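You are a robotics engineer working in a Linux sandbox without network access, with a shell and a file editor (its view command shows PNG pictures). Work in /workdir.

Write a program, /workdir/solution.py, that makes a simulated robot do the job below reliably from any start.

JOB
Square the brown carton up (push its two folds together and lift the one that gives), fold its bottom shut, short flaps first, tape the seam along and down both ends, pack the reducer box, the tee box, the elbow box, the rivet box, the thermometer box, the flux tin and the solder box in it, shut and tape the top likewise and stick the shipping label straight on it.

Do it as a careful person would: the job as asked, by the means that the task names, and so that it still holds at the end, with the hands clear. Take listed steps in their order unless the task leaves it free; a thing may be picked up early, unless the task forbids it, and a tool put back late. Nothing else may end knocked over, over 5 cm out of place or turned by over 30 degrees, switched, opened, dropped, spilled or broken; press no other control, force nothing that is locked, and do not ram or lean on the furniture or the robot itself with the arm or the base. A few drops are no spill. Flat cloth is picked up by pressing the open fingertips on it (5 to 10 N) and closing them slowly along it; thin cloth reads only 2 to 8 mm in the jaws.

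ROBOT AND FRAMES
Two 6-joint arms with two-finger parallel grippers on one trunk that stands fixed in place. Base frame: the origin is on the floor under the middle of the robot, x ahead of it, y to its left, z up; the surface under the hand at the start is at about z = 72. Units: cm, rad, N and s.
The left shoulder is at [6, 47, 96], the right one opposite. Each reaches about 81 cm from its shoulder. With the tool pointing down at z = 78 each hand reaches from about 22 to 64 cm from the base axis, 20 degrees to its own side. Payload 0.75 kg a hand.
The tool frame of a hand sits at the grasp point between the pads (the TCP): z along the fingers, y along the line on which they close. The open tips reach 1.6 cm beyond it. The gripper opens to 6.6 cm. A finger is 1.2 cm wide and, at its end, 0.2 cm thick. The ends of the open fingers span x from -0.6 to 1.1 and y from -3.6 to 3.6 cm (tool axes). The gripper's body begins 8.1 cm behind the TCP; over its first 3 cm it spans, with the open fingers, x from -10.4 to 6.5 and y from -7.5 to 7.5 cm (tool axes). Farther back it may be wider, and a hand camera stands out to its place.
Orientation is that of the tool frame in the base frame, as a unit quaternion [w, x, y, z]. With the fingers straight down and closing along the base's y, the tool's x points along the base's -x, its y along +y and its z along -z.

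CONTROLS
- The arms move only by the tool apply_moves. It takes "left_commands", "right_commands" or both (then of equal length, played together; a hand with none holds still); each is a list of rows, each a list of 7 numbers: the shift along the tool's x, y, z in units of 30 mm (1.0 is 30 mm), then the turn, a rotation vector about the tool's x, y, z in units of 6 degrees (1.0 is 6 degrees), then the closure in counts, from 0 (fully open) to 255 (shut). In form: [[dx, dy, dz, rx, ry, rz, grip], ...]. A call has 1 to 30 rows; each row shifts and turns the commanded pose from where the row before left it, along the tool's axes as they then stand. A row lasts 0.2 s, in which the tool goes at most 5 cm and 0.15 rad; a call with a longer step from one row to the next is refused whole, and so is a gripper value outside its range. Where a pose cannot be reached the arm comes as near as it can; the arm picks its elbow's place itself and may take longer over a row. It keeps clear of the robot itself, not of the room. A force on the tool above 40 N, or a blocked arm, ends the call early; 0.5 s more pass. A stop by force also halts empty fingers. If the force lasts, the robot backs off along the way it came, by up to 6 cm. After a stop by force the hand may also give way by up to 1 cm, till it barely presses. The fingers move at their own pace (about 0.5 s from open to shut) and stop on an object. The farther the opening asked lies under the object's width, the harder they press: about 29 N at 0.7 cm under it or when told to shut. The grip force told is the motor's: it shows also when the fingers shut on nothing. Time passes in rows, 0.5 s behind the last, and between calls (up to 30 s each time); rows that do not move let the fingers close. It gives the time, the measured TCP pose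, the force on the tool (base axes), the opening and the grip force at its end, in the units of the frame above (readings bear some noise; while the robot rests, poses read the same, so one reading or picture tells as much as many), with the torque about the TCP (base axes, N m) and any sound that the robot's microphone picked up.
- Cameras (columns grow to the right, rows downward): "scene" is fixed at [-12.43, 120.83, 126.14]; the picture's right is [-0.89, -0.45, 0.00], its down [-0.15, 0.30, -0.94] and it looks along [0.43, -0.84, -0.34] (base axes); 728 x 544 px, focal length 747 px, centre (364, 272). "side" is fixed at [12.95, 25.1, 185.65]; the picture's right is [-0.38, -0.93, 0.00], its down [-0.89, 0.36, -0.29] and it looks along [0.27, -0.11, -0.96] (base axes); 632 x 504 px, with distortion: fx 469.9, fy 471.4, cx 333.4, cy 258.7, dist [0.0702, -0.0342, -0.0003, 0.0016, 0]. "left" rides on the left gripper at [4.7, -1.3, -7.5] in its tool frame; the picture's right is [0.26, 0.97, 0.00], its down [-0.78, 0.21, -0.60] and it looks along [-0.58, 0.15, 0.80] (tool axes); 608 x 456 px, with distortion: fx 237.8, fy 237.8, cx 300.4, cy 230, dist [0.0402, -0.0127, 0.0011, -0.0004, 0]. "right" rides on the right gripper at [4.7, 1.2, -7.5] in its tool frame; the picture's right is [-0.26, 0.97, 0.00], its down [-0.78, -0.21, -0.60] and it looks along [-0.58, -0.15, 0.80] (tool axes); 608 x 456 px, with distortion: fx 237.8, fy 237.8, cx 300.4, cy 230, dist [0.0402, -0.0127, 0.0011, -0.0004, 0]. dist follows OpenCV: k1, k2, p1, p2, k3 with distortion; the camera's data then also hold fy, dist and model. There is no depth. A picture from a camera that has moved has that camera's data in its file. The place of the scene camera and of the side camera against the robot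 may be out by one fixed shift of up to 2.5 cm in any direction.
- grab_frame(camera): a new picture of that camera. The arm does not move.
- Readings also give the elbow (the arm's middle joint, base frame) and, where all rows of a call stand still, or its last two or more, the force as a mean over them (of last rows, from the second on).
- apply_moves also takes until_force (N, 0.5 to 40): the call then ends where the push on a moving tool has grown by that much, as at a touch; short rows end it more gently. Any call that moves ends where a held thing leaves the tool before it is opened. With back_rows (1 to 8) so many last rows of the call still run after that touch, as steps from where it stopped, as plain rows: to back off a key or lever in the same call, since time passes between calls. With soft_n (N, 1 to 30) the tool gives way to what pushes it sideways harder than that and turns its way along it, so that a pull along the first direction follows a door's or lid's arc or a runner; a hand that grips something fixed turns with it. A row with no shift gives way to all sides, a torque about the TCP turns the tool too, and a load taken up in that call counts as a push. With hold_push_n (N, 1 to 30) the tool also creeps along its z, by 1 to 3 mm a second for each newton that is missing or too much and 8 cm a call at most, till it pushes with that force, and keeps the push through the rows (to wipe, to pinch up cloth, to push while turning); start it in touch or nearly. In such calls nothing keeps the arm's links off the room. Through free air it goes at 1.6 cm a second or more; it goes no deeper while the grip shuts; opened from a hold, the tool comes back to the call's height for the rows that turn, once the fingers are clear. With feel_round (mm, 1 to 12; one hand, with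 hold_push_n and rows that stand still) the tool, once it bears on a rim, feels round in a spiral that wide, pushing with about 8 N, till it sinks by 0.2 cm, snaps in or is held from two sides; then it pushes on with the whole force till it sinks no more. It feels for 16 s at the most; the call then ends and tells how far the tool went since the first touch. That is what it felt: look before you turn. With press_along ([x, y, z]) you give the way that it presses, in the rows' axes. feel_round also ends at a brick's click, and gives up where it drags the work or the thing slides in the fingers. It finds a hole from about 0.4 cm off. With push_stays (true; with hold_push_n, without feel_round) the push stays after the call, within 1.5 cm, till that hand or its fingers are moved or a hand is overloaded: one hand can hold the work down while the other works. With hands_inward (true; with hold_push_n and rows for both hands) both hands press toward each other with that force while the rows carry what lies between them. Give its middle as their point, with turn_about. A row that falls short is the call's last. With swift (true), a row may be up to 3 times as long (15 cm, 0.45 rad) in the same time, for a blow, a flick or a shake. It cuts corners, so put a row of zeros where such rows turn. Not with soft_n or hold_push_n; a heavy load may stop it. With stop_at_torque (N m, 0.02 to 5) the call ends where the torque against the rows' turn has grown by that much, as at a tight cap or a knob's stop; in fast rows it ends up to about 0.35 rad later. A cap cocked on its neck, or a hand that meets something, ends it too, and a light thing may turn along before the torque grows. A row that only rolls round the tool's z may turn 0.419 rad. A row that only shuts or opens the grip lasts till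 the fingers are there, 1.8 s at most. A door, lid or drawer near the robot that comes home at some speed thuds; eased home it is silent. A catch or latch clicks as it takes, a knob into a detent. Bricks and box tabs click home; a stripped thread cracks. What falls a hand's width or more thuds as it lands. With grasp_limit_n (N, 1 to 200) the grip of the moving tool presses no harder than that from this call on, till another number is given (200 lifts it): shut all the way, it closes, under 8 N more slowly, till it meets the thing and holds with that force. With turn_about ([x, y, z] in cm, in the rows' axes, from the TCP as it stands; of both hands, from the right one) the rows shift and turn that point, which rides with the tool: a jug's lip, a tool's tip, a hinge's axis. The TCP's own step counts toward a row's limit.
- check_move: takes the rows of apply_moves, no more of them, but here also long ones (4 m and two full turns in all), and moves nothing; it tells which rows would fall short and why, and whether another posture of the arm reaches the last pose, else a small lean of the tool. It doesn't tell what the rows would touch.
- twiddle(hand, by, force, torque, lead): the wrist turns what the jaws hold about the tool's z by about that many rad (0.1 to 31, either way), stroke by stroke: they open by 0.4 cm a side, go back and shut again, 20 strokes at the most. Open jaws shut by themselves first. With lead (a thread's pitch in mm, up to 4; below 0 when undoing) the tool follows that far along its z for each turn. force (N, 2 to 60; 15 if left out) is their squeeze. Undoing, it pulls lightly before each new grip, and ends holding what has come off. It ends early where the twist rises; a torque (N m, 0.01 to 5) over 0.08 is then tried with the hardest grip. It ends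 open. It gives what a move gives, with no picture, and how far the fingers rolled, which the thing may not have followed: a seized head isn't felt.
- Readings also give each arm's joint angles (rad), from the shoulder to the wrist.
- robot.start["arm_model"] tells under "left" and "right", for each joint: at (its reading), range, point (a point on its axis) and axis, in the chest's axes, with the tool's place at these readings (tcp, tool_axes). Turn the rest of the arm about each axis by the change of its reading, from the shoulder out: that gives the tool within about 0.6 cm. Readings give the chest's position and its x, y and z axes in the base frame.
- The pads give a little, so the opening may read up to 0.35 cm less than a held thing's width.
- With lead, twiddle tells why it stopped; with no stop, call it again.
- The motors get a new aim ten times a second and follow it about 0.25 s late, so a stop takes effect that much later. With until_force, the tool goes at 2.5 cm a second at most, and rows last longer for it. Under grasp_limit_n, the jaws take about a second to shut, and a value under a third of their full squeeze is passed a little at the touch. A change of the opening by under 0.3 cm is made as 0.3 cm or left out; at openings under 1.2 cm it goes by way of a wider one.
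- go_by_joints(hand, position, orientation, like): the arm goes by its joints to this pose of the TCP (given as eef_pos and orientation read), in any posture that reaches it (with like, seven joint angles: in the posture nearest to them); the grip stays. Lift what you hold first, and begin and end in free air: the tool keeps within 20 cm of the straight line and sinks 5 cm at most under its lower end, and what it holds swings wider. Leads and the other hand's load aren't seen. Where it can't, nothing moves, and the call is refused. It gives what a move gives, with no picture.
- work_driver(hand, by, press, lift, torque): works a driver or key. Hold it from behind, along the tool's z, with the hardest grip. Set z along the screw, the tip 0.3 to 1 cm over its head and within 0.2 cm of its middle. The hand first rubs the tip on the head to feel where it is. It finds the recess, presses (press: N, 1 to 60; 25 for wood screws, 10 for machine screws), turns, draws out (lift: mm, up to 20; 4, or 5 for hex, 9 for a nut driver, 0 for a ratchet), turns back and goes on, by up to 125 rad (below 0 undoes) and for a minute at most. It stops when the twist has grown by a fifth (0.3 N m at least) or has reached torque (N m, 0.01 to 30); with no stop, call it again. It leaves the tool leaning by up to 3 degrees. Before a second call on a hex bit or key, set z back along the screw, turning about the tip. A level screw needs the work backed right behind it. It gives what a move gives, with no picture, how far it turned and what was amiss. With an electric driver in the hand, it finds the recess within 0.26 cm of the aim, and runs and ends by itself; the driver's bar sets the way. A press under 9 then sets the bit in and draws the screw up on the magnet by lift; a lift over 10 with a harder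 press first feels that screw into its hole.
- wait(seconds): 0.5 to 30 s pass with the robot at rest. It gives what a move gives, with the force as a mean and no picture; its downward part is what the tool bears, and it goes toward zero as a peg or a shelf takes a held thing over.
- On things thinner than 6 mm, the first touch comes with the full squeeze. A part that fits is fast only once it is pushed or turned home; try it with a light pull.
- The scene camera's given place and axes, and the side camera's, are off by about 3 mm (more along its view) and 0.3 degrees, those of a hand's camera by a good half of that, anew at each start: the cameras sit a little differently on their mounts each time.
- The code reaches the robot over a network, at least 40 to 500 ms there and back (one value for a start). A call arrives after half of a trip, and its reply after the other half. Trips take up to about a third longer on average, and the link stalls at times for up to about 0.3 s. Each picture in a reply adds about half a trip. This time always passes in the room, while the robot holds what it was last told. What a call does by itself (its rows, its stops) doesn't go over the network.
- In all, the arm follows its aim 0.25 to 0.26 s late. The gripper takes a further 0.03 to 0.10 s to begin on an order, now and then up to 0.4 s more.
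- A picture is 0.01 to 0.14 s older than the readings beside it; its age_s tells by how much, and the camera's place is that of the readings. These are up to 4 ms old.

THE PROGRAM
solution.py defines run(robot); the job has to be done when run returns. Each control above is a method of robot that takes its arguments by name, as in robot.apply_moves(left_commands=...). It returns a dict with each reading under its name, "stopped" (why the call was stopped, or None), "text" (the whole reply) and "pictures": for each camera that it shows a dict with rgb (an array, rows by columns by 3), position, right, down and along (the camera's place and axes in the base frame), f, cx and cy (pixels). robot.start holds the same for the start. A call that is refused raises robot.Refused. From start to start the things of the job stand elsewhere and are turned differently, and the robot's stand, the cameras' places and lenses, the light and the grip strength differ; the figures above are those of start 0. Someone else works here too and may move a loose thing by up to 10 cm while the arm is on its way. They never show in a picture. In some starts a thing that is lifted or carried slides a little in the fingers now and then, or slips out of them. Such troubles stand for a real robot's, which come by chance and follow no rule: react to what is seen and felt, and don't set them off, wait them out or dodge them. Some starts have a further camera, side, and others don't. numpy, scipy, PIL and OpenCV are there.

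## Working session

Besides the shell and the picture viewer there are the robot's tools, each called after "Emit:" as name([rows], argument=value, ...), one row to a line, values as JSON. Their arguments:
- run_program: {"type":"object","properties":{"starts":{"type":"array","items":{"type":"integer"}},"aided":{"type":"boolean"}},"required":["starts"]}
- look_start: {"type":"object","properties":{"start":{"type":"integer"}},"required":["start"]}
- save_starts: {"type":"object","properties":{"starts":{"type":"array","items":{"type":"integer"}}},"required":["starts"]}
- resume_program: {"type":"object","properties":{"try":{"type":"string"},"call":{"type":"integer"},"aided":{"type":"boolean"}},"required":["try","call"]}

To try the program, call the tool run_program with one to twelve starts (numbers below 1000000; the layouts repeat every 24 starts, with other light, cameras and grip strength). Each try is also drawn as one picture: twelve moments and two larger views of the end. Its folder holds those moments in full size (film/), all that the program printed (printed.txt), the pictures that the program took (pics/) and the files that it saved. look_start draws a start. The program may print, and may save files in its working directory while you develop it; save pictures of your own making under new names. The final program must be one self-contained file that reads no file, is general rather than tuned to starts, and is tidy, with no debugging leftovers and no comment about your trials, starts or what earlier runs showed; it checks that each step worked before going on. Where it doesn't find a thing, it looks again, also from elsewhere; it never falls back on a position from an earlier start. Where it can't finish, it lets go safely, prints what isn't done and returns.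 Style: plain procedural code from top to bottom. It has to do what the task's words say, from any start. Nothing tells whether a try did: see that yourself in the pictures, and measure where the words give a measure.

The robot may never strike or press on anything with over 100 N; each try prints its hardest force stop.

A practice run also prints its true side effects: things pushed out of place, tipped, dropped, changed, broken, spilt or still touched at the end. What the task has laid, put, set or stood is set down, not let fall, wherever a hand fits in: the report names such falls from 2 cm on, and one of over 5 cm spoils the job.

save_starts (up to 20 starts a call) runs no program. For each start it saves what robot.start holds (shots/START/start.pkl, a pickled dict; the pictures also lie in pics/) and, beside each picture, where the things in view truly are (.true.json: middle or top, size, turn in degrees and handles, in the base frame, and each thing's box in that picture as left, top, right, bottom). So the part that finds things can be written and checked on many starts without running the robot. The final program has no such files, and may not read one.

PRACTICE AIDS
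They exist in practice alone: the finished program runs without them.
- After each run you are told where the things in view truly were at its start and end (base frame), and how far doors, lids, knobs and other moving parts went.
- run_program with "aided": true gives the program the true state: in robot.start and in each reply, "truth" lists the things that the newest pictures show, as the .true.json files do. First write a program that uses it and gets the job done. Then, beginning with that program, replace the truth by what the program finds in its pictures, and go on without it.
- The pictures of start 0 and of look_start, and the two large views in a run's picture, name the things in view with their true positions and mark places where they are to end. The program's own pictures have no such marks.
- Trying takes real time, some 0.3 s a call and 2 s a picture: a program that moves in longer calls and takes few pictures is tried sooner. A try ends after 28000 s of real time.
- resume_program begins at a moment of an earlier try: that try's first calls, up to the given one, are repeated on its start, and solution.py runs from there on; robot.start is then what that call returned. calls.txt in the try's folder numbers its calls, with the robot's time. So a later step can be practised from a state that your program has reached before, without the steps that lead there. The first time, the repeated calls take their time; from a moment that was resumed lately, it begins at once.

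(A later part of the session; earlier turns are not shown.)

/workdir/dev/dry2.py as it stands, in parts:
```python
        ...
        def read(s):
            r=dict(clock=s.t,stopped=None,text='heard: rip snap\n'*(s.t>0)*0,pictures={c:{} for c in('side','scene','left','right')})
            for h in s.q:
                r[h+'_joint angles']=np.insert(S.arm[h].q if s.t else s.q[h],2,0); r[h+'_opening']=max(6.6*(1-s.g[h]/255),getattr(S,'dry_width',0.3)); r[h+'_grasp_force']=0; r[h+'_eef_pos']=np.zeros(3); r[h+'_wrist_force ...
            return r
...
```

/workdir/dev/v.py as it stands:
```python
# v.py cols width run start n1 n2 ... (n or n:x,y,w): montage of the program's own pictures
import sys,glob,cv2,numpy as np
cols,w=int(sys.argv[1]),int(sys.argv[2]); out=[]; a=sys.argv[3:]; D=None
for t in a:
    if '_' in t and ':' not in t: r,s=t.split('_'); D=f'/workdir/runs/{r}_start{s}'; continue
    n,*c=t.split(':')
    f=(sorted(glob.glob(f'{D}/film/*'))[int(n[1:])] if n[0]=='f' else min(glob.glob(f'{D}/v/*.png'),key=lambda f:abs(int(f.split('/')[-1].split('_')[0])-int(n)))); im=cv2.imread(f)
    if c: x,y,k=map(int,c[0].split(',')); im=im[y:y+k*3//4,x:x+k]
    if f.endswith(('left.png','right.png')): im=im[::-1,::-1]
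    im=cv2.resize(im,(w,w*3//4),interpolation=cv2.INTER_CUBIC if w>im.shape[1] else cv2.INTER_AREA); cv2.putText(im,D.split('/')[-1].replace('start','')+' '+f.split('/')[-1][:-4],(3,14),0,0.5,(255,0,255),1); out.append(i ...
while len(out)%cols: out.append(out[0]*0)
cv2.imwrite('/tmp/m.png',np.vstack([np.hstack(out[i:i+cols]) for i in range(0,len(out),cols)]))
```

```bash
cd /workdir; for d in 079_start40 079_start27 079_start31 079_start35 078_start20 078_start7; do echo == $d; grep -A2 "run_tape.* l p.*o6\." runs/$d/log.txt | grep -B1 "SEEN run_tape.*90 90 90 90" | cut -c1-190; grep "sight seam\|TAPE" runs/$d/log.txt | cut -c1-120;  grep -A4 "roller.*-12" runs/$d/log.txt | grep "roller.*-12" | cut -c1-100 | head -20; done
```

```text
== 079_start40
[133 258] run_tape:1945 l p[32.2 6.2 92.5] d[-0.1 0.1 -0.1] a1 F[-2 2 24] o6.53
[134] SEEN run_tape:1947 [39.2 1.8 147.2] [90 90 90 90] 0.91 moved [0 0 -0.6] err [-0.2 0 -1.8] z 85.6 back b=90 front b=90 left b=90 left wall=88
--
[442 793] run_tape:1945 l p[31.8 6.9 84.1] d[0 0.1 -0.4] a1 F[-4 4 26] o6.46
[443] SEEN run_tape:1947 [38.8 2 148 ] [90 90 90 90] 0.84 moved [0.1 -0.2 1.8] err [-0.4 -0.1 2 ] z 77.2 back t=90 front t=90 left b=90 left t=90 left wall=88
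sight seam 0.1 off 0.2 model [-15.7 0.2 2.6] contrast 1.0
sight seam 0.1 off 0.3 model [-10.6 0.1 3.1] contrast 1.09
TAPE [[58 67 65 61 97 96 95] [68 62 53 53 56 59 68]]
sight seam 0.0 off -0.5 model [-16.4 -0.5 2.6] contrast 0.99
sight seam 0.0 off 0.4 model [-11.1 0.2 2.9] contrast 1.07
TAPE [[56 66 73 69 82 78 79] [79 68 54 52 62 60 58]]
roller [-10.6 1.4 85 0 -12 ] [-10.8 0.1 1.7] lead [-0 -0.3 1.4] twist -0.0 wall -0.2
roller [-7.3 1.4 85 0.5 -12 ] [-8 0 1.8] lead [0.6 -0.4 1.4] twist -0.0 wall -0.7
roller [-3.3 1.4 85 0.5 -12 ] [-3.4 0 1.8] lead [0.7 -0.4 1.4] twist -0.0 wall -0.9
roller [2.7 1.4 85 0.5 -12 ] [3.1 -0.1 1.9] lead [0.4 -0.3 1.4] twist -0.0 wall -0.2
roller [7.7 1.4 85 0.5 -12 ] [8.1 -0.3 2 ] lead [0.1 -0.1 1.4] twist -0.0 wall -0.4
roller [10 1.4 85 0.5 -12 ] [9.9 -0.1 2.1] lead [0.2 -0.1 1.4] twist -0.0 wall -0.5
TRUE roller [-12.7 13.2 1.4] model [-13.9 11.8 1.8]
roller [-11.1 1.4 85 0 -12 ] [-11.5 0.4 1.5] lead [0.3 -0.5 1.2] twist -0.0 wall -0.1
roller [-7.8 1.4 85 0.5 -12 ] [-8.6 -0.1 1.6] lead [0.9 -0.5 1.2] twist -0.0 wall -0.7
roller [-3.8 1.4 85 0.5 -12 ] [-3.9 0.1 1.6] lead [0.9 -0.5 1.2] twist -0.0 wall -1.0
roller [2.2 1.4 85 0.5 -12 ] [2.3 -0 1.7] lead [0.8 -0.5 1.2] twist -0.0 wall -0.5
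roller [7.2 1.4 85 0.5 -12 ] [7.5 -0.1 1.7] lead [0.6 -0.5 1.2] twist -0.0 wall -0.4
roller [9.5 1.4 85 0.5 -12 ] [9.3 -0.1 1.7] lead [0.7 -0.4 1.2] twist -0.0 wall -0.5
== 079_start27
[129 252] run_tape:1945 l p[31.8 5.6 92.7] d[-0.2 -0.1 0 ] a0 F[-2 -1 29] o6.59
[130] SEEN run_tape:1947 [38.4 0.2 148.4] [90 90 90 90] 0.99 moved [-0.6 -1.4 -0.8] err [0.3 0.3 -1.6] z 85.6 back b=90 front b=90 left b=90 left wall=88
--
[395 755] run_tape:1945 l p[33.5 7.5 84.6] d[0.6 0.8 0.1] a1 F[-4 8 32] o6.41
[396] SEEN run_tape:1947 [38.8 1.2 150.8] [90 90 90 90] 0.91 moved [-0.9 -0.9 4.6] err [0 0.2 0.8] z 77.2 back t=85 front t=80 left b=90 left t=90 left wall=88
--
[457 849] run_tape:1942 l p[32 5.5 91.9] d[0.5 0.1 0 ] a0 F[-2 5 -1] o6.59
[458] SEEN run_tape:1943 [38.6 1.2 150.8] [90 90 90 90] 0.92 moved [0 -0.1 0.4] err [0 0 0.8] z 77.2 back b=90 back t=86 front b=90 front t=86 left t=90 left wall=88 right t=90
--
[460 853] run_tape:1945 l p[31.2 5.7 84.2] d[-0.3 0.4 -0.3] a1 F[-6 9 29] o6.55
[461] SEEN run_tape:1947 [38.6 1.2 150.4] [90 90 90 90] 0.84 moved [0 0 -0.4] err [-0 0.2 0.4] z 77.2 back b=90 back t=90 front b=90 front t=90 left t=90 left wall=88 right t=90
sight seam 0.8 off -0.3 model [-16 0.3 2.3] contrast 1.13
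sight seam 0.8 off -0.7 model [-9.5 -0 3.5] contrast 1.28
sight seam 0.8 off -0.1 model [-9.3 -0 2.2] contrast 1.23
TAPE [[67 74 69 69 108 103 105] [68 69 54 51 52 59 70]]
sight seam 0.9 off -0.7 model [-15.9 0.1 2.2] contrast 1.1
sight seam 0.9 off -0.9 model [-9.8 0 3.9] contrast 1.27
sight seam 0.9 off 0.0 model [-9.8 0.1 2.6] contrast 1.2
TAPE [[-1 -1 -1 -0 -1 -1 -0] [2 67 -0 -2 73 68 63]]
sight seam 0.7 off -0.8 model [-15.6 -0 2.5] contrast 1.12
sight seam 0.7 off -0.6 model [-9.7 0.2 3.6] contrast 1.28
sight seam 0.7 off -0.1 model [-9.6 -0.1 3 ] contrast 1.31
TAPE [[62 72 71 67 100 95 92] [77 72 56 53 74 68 63]]
roller [-13.5 -4.3 114 6.5] [-12.7 -0 -4.8] lead [0.1 0 1.3] twist -0.0 wall -3.3
roller [-13.5 -4.3 114 8.4] [-12.5 -0.1 -4.5] lead [0.1 0.1 1.4] twist -0.0 wall -4.6
roller [-13.5 -4.3 114 9 ] [-12.4 -0.1 -4.3] lead [0.1 0.2 1.4] twist -0.0 wall -4.7
TRUE roller [-13.4 -0.6 -4.2] model [-12.4 -0.1 -4.3]
roller [-13.5 -3.3 114 9.5] [-12.6 0.1 -3.8] lead [0.1 0.2 1.5] twist -2.0 wall -4.6
roller [-13.5 -2.3 114 10.1] [-12.7 -0.2 -2.6] lead [0.1 0.3 1.4] twist -5.4 wall -5.0
roller [-13.5 -1.3 114 10.3] [-12.9 -0.1 -1.8] lead [0.1 0.4 1.5] twist -9.6 wall -5.8
roller [-9.4 1.4 85 0 -12 ] [-9.7 0.3 1.4] lead [-0.1 -0.3 0.9] twist -0.0 wall 0.8
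roller [-6.1 1.4 85 0.5 -12 ] [-6.9 0.2 1.3] lead [0.6 -0.4 0.9] twist -0.0 wall -0.9
roller [-2.1 1.4 85 0.5 -12 ] [-2.4 -0.2 1.3] lead [0.8 -0.3 0.9] twist -0.0 wall -0.8
roller [3.9 1.4 85 0.5 -12 ] [4.3 0.1 1.3] lead [0.4 -0.3 0.9] twist -0.0 wall -0.3
roller [8.9 1.4 85 0.5 -12 ] [9.1 -0.1 1.3] lead [0.2 -0.3 0.9] twist -0.0 wall -0.2
roller [11.2 1.4 85 0.5 -12 ] [11.2 -0.1 1.3] lead [0.2 -0.2 0.9] twist -0.0 wall 0.1
TRUE roller [-11.8 14.4 2.7] model [-12.6 15 2.6]
roller [-13.5 -4.3 114 6.2] [-12.8 -0.1 -5 ] lead [-0 -0.2 1.5] twist -0.0 wall -3.8
roller [-10 1.4 85 0 -12 ] [-10.3 -0 2 ] lead [-0.3 -0.3 0.9] twist -0.0 wall 0.6
roller [-6.7 1.4 85 0.5 -12 ] [-7.8 0.2 1.9] lead [0.6 -0.5 0.9] twist -0.0 wall -0.7
roller [-2.7 1.4 85 0.5 -12 ] [-3 -0.1 2 ] lead [0.9 -0.3 0.9] twist -0.0 wall -1.0
TRUE roller [-12.2 14.6 3.4] model [-11.8 15.2 3.1]
roller [-13.5 -4.3 114 6.4] [-12.8 -0.1 -4.9] lead [-0.3 -0.2 1.3] twist -0.0 wall -4.2
== 079_start31
[125 242] run_tape:1945 l p[32.6 6 92.5] d[0 -0.1 -0.2] a1 F[-1 1 24] o6.51
[126] SEEN run_tape:1947 [38.8 2.1 148.6] [90 90 90 90] 0.58 moved [-0.7 0.2 0 ] err [-0.9 0.1 -0.4] z 85.6 back b=90 front b=90 left b=90 left wall=88
--
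[177 325] run_tape:1945 l p[27.1 9.5 92.4] d[-0.3 0 -0.2] a1 F[-2 0 26] o6.54
[178] SEEN run_tape:1947 [34 5.5 151 ] [90 90 90 90] 0.57 moved [-0.5 0 0 ] err [-0.2 -0.2 0 ] z 85.6 back b=90 front b=90 left b=90 left wall=88
sight seam 0.1 off 0.6 model [-16.1 0.1 2.9] contrast 0.95
TAPE [[-0 -11 -15 -18 -1 -1 0] [7 -47 -24 -26 -1 2 -1]]
sight seam 0.1 off -0.8 model [-15.9 -0 3.1] contrast 1.0
sight seam 0.1 off -0.4 model [-9.8 0.1 4.2] contrast 1.1
TAPE [[57 64 68 62 98 100 99] [66 63 53 52 50 53 57]]
roller [-13.5 -4.3 114 6.5] [-12.8 -0 -4.8] lead [0.1 -0.1 1.1] twist -0.0 wall -4.0
roller [-13.5 -4.3 114 7.7] [-12.7 -0 -4.6] lead [0.1 -0.1 1.3] twist -0.0 wall -4.7
TRUE roller [-13.5 -0.6 -5.4] model [-12.7 -0 -4.6]
roller [-9.9 1.4 85 0 -12 ] [-9.9 -0.4 2.1] lead [0 -0 0.5] twist -0.0 wall 0.9
roller [-6.6 1.4 85 0.5 -12 ] [-7.6 0 2.2] lead [0.9 -0.1 0.5] twist -0.0 wall -0.9
roller [-2.6 1.4 85 0.5 -12 ] [-2.9 0.2 2.2] lead [1.1 -0.2 0.5] twist -0.0 wall -1.1
roller [3.4 1.4 85 0.5 -12 ] [3.9 -0.3 2.2] lead [0.7 0 0.5] twist -0.0 wall -0.4
roller [8.4 1.4 85 0.5 -12 ] [8.5 -0.3 2.2] lead [0.7 0.2 0.5] twist -0.0 wall -0.0
roller [10.7 1.4 85 0.5 -12 ] [10.8 -0.1 2.3] lead [0.6 0.4 0.5] twist -0.0 wall -0.0
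== 079_start35
[128 248] run_tape:1945 l p[32.2 6.1 92.5] d[-0.2 0.2 -0.2] a1 F[-1 0 24] o6.53
[129] SEEN run_tape:1947 [39.2 1.9 147.2] [90 90 90 90] 0.62 moved [-0.1 0.3 -1 ] err [-0.2 0.1 0.2] z 85.6 back b=90 front b=88 left b=90 left wall=88
sight seam 0.3 off -0.4 model [-16.3 -0.3 2.3] contrast 1.04
sight seam 0.3 off -0.4 model [-10 0 3.4] contrast 1.2
TAPE [[54 64 65 62 96 93 87] [57 53 44 47 51 54 60]]
roller [-13.5 -2.3 114 8 ] [-13.7 -0 -2.5] lead [0.2 0.1 2.1] twist -12.1 wall -6.7
roller [-13.5 -1.3 114 6.5] [-13.6 0.2 -1.1] lead [0.2 -0 2.1] twist -12.1 wall -6.0
roller [-10.2 1.4 85 0 -12 ] [-10.4 0.1 1.5] lead [0 -0.4 1.5] twist -0.0 wall 0.3
roller [-6.9 1.4 85 0.5 -12 ] [-7.5 0 1.5] lead [0.5 -0.4 1.5] twist -0.0 wall -0.1
roller [-2.9 1.4 85 0.5 -12 ] [-2.8 -0 1.6] lead [0.4 -0.4 1.5] twist -0.0 wall -0.4
roller [3.1 1.4 85 0.5 -12 ] [3 -0 1.6] lead [0.5 -0.3 1.5] twist -0.0 wall -0.3
roller [8.1 1.4 85 0.5 -12 ] [8.3 0.1 1.5] lead [0.4 -0.4 1.5] twist -0.0 wall -0.3
roller [10.4 1.4 85 0.5 -12 ] [10.7 0.1 1.5] lead [0.1 -0.5 1.5] twist -0.0 wall -0.3
TRUE roller [-12.1 14.6 2.2] model [-12.4 14.8 2.5]
== 078_start20
[118 261] run_tape:1885 l p[32.3 5.7 92.5] d[-0.1 0.2 -0.2] a1 F[-2 3 22] o6.48
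[119] SEEN run_tape:1887 [39.3 1.6 148.4] [90 90 90 90] 0.57 moved [-0.1 0.1 -1.6] err [-0.4 -0.2 -0.6] z 85.6 back b=90 front b=90 left b=90 left wall=88
--
[369 764] run_tape:1885 l p[33.2 6.4 83.9] d[0 0.1 -0.6] a1 F[-2 2 18] o6.46
[370] SEEN run_tape:1887 [39.5 2.2 147.4] [90 90 90 90] 0.49 moved [-0.5 0.4 1 ] err [-0.4 0 0.4] z 77.2 back t=90 front t=90 left b=90 left t=90 left wall=88
sight seam 0.5 off 0.6 model [-15.5 0.3 2.4] contrast 1.0
sight seam 0.5 off -0.1 model [-10.5 0 3.2] contrast 1.1
TAPE [[59 71 70 54 99 97 96] [66 60 50 51 49 60 68]]
sight seam 0.7 off 0.6 model [-15.9 0.1 2.5] contrast 1.0
sight seam 0.7 off -0.4 model [-10.5 -0.1 3 ] contrast 1.08
TAPE [[59 69 73 68 90 88 86] [75 64 53 53 70 67 64]]
roller [-10.4 1.4 85 0 -12 ] [-10.8 0.1 1.7] lead [-0.2 -0.4 1.6] twist -0.0 wall -0.3
roller [-7.1 1.4 85 0.5 -12 ] [-8.1 0.1 1.9] lead [0.6 -0.5 1.6] twist -0.0 wall -1.1
roller [-3.1 1.4 85 0.5 -12 ] [-3 0.1 1.9] lead [0.5 -0.6 1.6] twist -0.0 wall -0.6
roller [2.9 1.4 85 0.5 -12 ] [3 0 1.8] lead [0.4 -0.6 1.6] twist -0.0 wall -0.5
roller [7.9 1.4 85 0.5 -12 ] [8.3 -0.3 1.8] lead [0 -0.4 1.6] twist -0.0 wall -0.1
roller [10.2 1.4 85 0.5 -12 ] [9.9 -0.1 1.8] lead [0.2 -0.3 1.6] twist -0.0 wall -0.7
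TRUE roller [-12.2 13.5 1.3] model [-13.2 10.9 2.2]
roller [-10.4 1.4 85 0 -12 ] [-10.4 0.4 1.5] lead [-0.2 -0.5 1.4] twist -0.0 wall -0.2
roller [-7.1 1.4 85 0.5 -12 ] [-7.8 0.2 1.4] lead [0.4 -0.7 1.4] twist -0.0 wall -0.9
roller [-3.1 1.4 85 0.5 -12 ] [-3.2 0 1.5] lead [0.5 -0.7 1.4] twist -0.0 wall -0.6
roller [2.9 1.4 85 0.5 -12 ] [3.5 0 1.5] lead [0.1 -0.7 1.4] twist -0.0 wall -0.1
roller [7.9 1.4 85 0.5 -12 ] [8.2 -0.1 1.5] lead [-0.1 -0.6 1.4] twist -0.0 wall -0.3
roller [10.2 1.4 85 0.5 -12 ] [10.2 -0.1 1.4] lead [-0.1 -0.6 1.4] twist -0.0 wall -0.2
== 078_start7
[170 400] run_tape:1885 l p[32.9 5.2 92.6] d[-0.1 -0.1 -0 ] a1 F[-2 2 25] o6.55
[171] SEEN run_tape:1887 [40.1 1.1 149.4] [90 90 90 90] 0.63 moved [0 0 -0.4] err [0.6 -0.3 -0.6] z 85.6 back b=90 front b=90 left b=90 left wall=88 right b=90
sight seam 0.1 off -0.6 model [-15.7 -0 2.6] contrast 1.03
sight seam 0.1 off -1.1 model [-9.6 -0 3.7] contrast 1.16
sight seam 0.1 off -0.1 model [-9.6 -0.1 2.1] contrast 1.14
TAPE [[63 69 65 67 96 98 53] [71 65 57 55 54 60 68]]
roller [-13.5 -4.3 114 6.5] [-12.6 0.1 -4.9] lead [-0.2 -0.1 1.7] twist -0.0 wall -3.5
roller [-13.5 -4.3 114 8.2] [-12.4 -0.3 -4.4] lead [-0.2 0.2 1.7] twist -0.0 wall -4.1
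roller [-13.5 -4.3 114 9.3] [-12.6 -0.2 -4.3] lead [-0.2 0.3 1.4] twist -2.0 wall -4.3
roller [-13.5 -4.3 114 10.2] [-12.9 -0.1 -5 ] lead [-0.2 0.3 1.5] twist -7.0 wall -5.6
roller [-13.5 -4.3 114 9.8] [-12.8 -0.1 -4.8] lead [-0.2 0.4 1.6] twist -11.7 wall -6.8
roller [-9.6 1.4 85 0 -12 ] [-9.7 -0 1.9] lead [-0.3 -0 1.2] twist -0.0 wall 0.9
roller [-6.3 1.4 85 0.5 -12 ] [-7.3 0.4 1.9] lead [0.5 -0.4 1.2] twist -0.0 wall -1.0
roller [-2.3 1.4 85 0.5 -12 ] [-2.5 -0.1 1.8] lead [0.6 -0.3 1.2] twist -0.0 wall -1.2
roller [3.7 1.4 85 0.5 -12 ] [4.1 -0.1 2 ] lead [0.3 -0.2 1.2] twist -0.0 wall -0.1
roller [8.7 1.4 85 0.5 -12 ] [8.8 0.2 2 ] lead [0.2 -0.3 1.2] twist -0.0 wall -0.6
roller [11 1.4 85 0.5 -12 ] [11 -0.3 2 ] lead [0.1 -0.1 1.2] twist -0.0 wall -0.2
TRUE roller [-11.9 13.2 1.8] model [-12.4 15.1 2.3]
```

```bash
cd /workdir; grep -n "" runs/079_start31/log.txt | sed -n '/\[126\] SEEN/,/\[130 /p' | cut -c1-220; grep -n "" runs/079_start31/log.txt | sed -n '/\[178\] SEEN/,/\[183 /p' | cut -c1-220; cd dev; python3 v.py 2 750 079_31 129 181 126:150,100,400 141:150,100,400
```

```text
155:[126] SEEN run_tape:1947 [38.8 2.1 148.6] [90 90 90 90] 0.58 moved [-0.7 0.2 0 ] err [-0.9 0.1 -0.4] z 85.6 back b=90 front b=90 left b=90 left wall=88
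156:[127 243] start_tape:1912 r p[59.8 -10 110.3] d[0.2 0.1 -0.3] a1 F[1 0 -1] o2.19 tz-4
157:roller [-16 2.5 105 ] [-15.9 -0.2 2.3] lead [-0.1 0.1 0.1] twist -0.0 wall -0.0
158:[128] GRIP true centre [4.6 -1.9 -0.3] pivot -2 twist 0.6 seen centre [4.2 -1.8 -0.5] x [1.5 1.3 -0.4 0.2] seat [0.9 -0 -0.6 0 ]
159:TRUE roller [-15.2 -0.3 2.6] model [-16.1 0.1 2.9]
160:sight seam 0.1 off 0.6 model [-16.1 0.1 2.9] contrast 0.95
161:[130 246] roll_on_wall:1890 r p[61.4 -10.6 101.7] d[-0 0.2 -0.2] a1 F[-3 0 -2] o2.19 tz-10
221:[178] SEEN run_tape:1947 [34 5.5 151 ] [90 90 90 90] 0.57 moved [-0.5 0 0 ] err [-0.2 -0.2 0 ] z 85.6 back b=90 front b=90 left b=90 left wall=88
222:[179 326] start_tape:1912 r p[55.1 -6 110.8] d[-0.2 -0.2 0.2] a0 F[1 1 -1] o2.17 tz0
223:roller [-16 2.5 105 ] [-15.8 0.3 2.7] lead [-0.1 -0.2 -0.2] twist -0.0 wall 0.2
224:[180] GRIP true centre [4.8 -2.1 0 ] pivot -5 twist -0.3 seen centre [4.5 -1.8 -0.3] x [-1.4 1.8 -0.2 0.4] seat [-0.8 -0 -0.3 0 ]
225:TRUE roller [-16.2 -1 2.6] model [-15.9 -0 3.1]
226:sight seam 0.1 off -0.8 model [-15.9 -0 3.1] contrast 1.0
227:[182 329] roll_on_wall:1890 r p[57 -7.6 102 ] d[0 -0.3 0.2] a0 F[1 1 -1] o2.17 tz-9
228:roller [-15.5 -4.3 114 ] [-15.8 -0.1 -4.3] lead [0.1 -0.1 -0.2] twist -0.0 wall 0.0
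229:[183 331] roll_on_wall:1895 r p[54.8 -6.2 100.9] d[-0.1 0.2 -0.9] a1 F[11 3 -9] o2.17 tz-50
```

View /tmp/m.png

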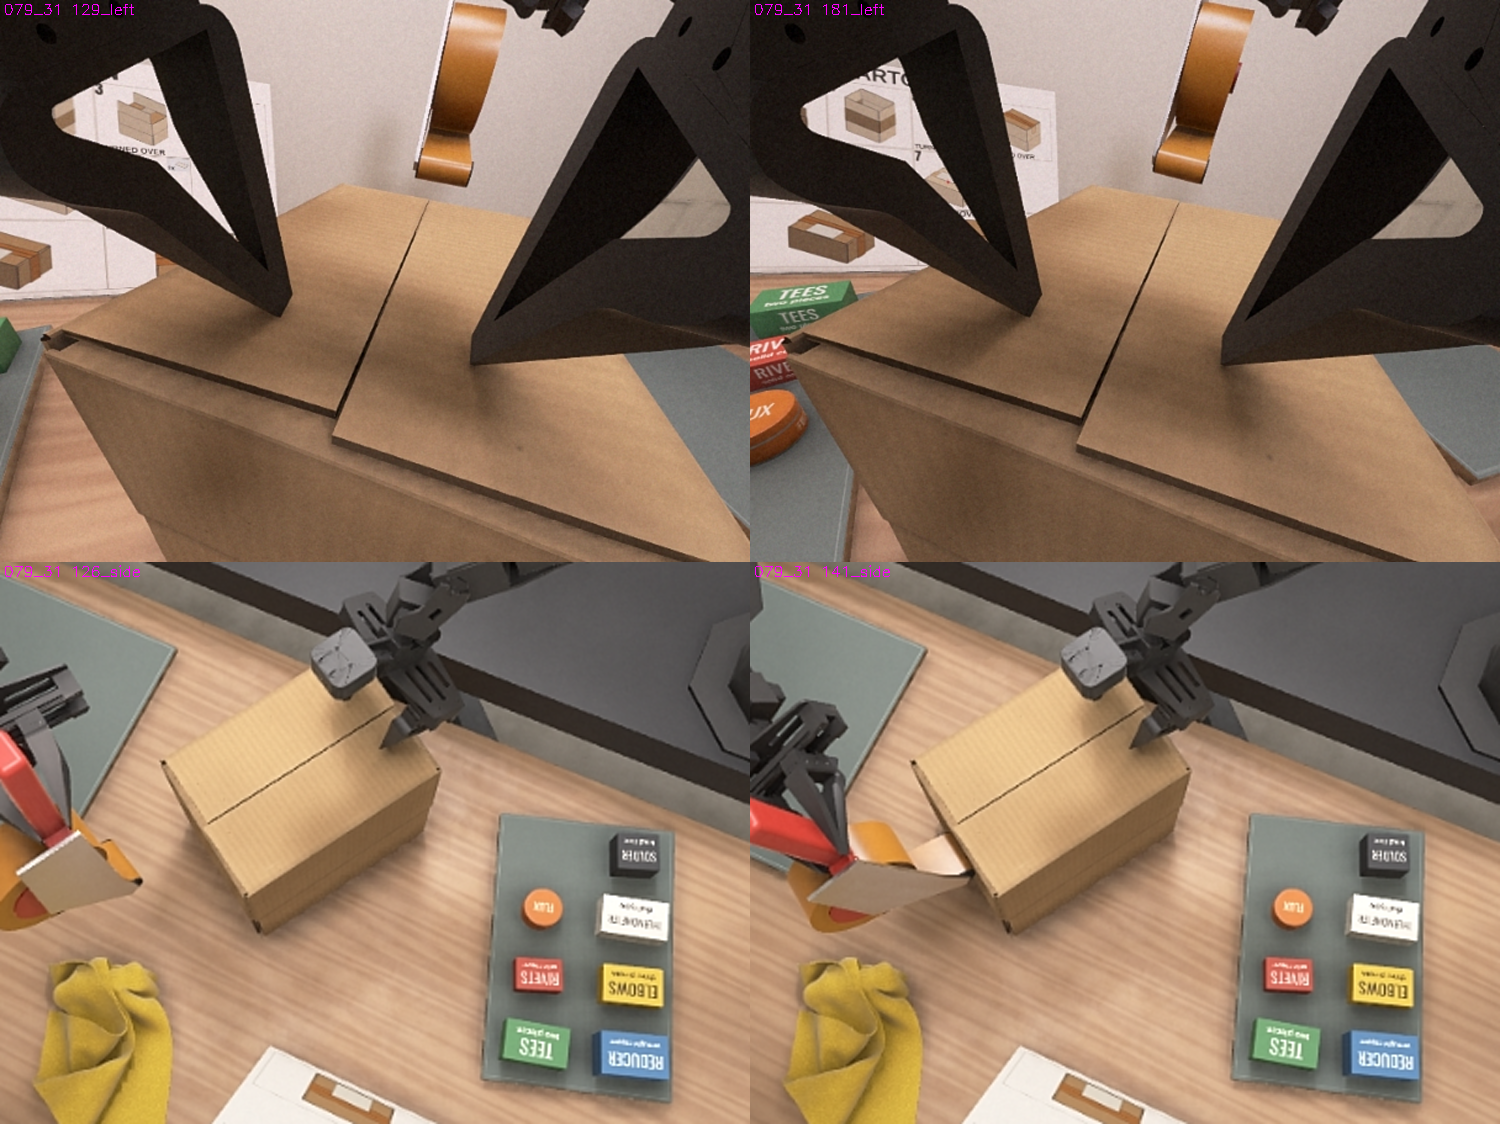

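```bash
cd /workdir; python3 - <<'E'
import re,glob
for d in sorted(glob.glob('runs/07[5-9]_start*')):
    L=open(d+'/log.txt').read().split('\n'); cur=[]; 
    for i,l in enumerate(L):
        m=re.match(r'sight seam (\S+) off (\S+)',l)
        if m: cur.append(f'sight({m[1]},{m[2]})')
        m=re.match(r'TRUE roller \[(.*?)\] model \[(.*?)\]',l)
        if m:
            t=list(map(float,m[1].split())); mo=list(map(float,m[2].split()))
            if abs(t[1])<6: cur.append(f"{'F' if t[0]<-12.8 and t[2]<0.3 else 'N' if t[0]>12.8 and t[2]<0.5 else 'a'}{t[1]:+.1f}")
        if l.startswith('TAPE') or l.startswith('TROUBLE tape'):
            if cur: print(d[5:],' '.join(cur),'TROUBLE'*l.startswith('TR'))
            cur=[]
E
```

```text
076_start5 a-0.3 sight(0.4,-0.3) F-0.4 F-0.4 F-0.6 F-0.7 F-0.6 a-0.1 sight(0.3,0.3) a-0.5 N-0.8 TROUBLE
076_start5 a-2.2 sight(1.0,-1.5) F-0.9 F-0.9 F-0.8 F-0.6 TROUBLE
076_start5 a-0.9 sight(0.8,-1.2) F-0.1 F-0.3 F-0.4 F-0.2 F-0.2 a+0.3 sight(1.7,-1.2) sight(1.2,0.4) a+0.6 N+0.2 TROUBLE
077_start5 a-0.7 sight(0.4,-0.5) F-0.6 F-0.3 F-0.6 F-0.6 a-0.5 sight(0.4,-0.5) a-0.0 N+0.1 N+0.2 N+0.2 N+0.3 
078_start11 a-1.1 sight(0.3,-0.6) F-0.6 F-0.6 F-0.7 F-1.0 a-0.9 sight(0.3,-0.9) sight(0.3,-0.1) a+0.3 N+1.1 N+0.7 N+0.9 N+0.7 
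078_start16 a+0.4 sight(-0.1,0.5) F-0.8 F-1.1 F-0.9 F-1.0 a-1.0 sight(-0.1,1.0) sight(-0.1,0.0) a+0.2 N+0.3 N+0.2 N+0.2 N+0.2 
078_start20 a+0.2 sight(0.5,0.6) F-1.0 F-1.3 F-1.5 F-1.3 a-1.7 sight(0.5,-0.1) a-0.2 N+0.0 N-0.3 N-0.2 N-0.3 
078_start20 a+0.1 sight(0.7,0.6) F-1.6 F-1.7 F-2.0 F-2.1 a-2.1 sight(0.7,-0.4) a-0.1 
078_start7 a-1.4 sight(0.1,-0.6) F-1.2 F-1.1 F-1.3 F-1.4 a-1.4 sight(0.1,-1.1) sight(0.1,-0.1) a+0.7 N+1.7 N+1.6 N+1.7 N+1.7 
079_start27 a-0.5 sight(0.8,-0.3) F-0.6 F-0.5 F-0.9 F-0.9 a-0.6 sight(0.8,-0.7) sight(0.8,-0.1) a+0.1 N+0.3 N+0.3 N+0.3 N+0.5 
079_start27 a-0.7 sight(0.9,-0.7) F-0.1 F-0.2 F-0.5 F-0.2 a-0.0 sight(0.9,-0.9) sight(0.9,0.0) TROUBLE
079_start27 a-0.8 sight(0.7,-0.8) F-0.2 F-0.1 F-0.4 F-0.5 a+0.2 sight(0.7,-0.6) sight(0.7,-0.1) a+0.1 N+0.8 N+0.6 N+1.1 N+1.0 
079_start31 a-0.3 sight(0.1,0.6) F-1.9 F-1.9 F-2.4 F-2.3 TROUBLE
079_start31 a-1.0 sight(0.1,-0.8) F-0.6 F-0.5 F-0.6 F-0.7 a-0.4 sight(0.1,-0.4) a+0.5 N+1.1 N+1.1 N+1.0 N+1.0 
079_start35 a-0.7 sight(0.3,-0.4) F-1.8 F-1.7 F-1.6 F-1.8 a-1.2 sight(0.3,-0.4) a+0.2 N+0.5 N+1.0 N+1.1 N+1.2 
079_start40 a+0.2 sight(0.1,0.2) F-0.7 F-0.7 F-0.9 F-0.8 a-0.4 sight(0.1,0.3) a-0.0 N+0.1 N+0.2 N+0.2 N+0.1 
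079_start40 a-1.2 sight(0.0,-0.5) F-0.7 F-0.8 F-1.0 F-1.2 a-0.8 sight(0.0,0.4) a+0.3 N+1.2 N+1.0 N+1.2 N+1.3 
```

```bash
cd /workdir; wc -l dev/src/*.py; ls dev; ls runs | tail -20
```

```text
   123 dev/src/10_geometry.py
    82 dev/src/20_arm.py
   282 dev/src/30_motion.py
   217 dev/src/40_vision.py
   193 dev/src/50_survey.py
   183 dev/src/55_things.py
   152 dev/src/60_table.py
   474 dev/src/70_carton.py
   275 dev/src/80_tape.py
   144 dev/src/85_pack.py
    89 dev/src/90_label.py
    72 dev/src/95_run.py
  2286 total
build.py
cal0.py
cal1.py
crop.py
devtools.py
dry.py
dry2.py
drystubs.py
e1.py
e10.py
e11.py
e12.py
e13.py
e14.py
e15.py
e16.py
e17.py
e18.py
e19.py
e2.py
e20.py
e21.py
e22.py
e23.py
e24.py
e25.py
e26.py
e27.py
e28.py
e29.py
e3.py
e30.py
e31.py
e32.py
e33.py
e34.py
e35.py
e36.py
e37.py
e38.py
e39.py
e4.py
e40.py
e5.py
e6.py
e7.py
e8.py
e9.py
ed.py
env.py
exp1.py
exp2.py
exp3.py
feas.py
feas2.py
fitbench.py
g1.py
guns.pkl
itembench.py
itemtest.py
l.sh
last.sh
layouts.pkl
lib0.py
lib1.py
m.sh
map.py
mont.py
near.py
packtest.py
s.sh
src
src_070
src_071
src_072
src_078
stancebench.py
t.sh
v.py
v.sh
vis0.py
071_start2
071_start23
071_start8
072_start11
072_start16
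072_start2
072_start5
073_start5
074_start5
075_start5
076_start5
077_start5
078_start11
078_start16
078_start20
078_start7
079_start27
079_start31
079_start35
079_start40
```

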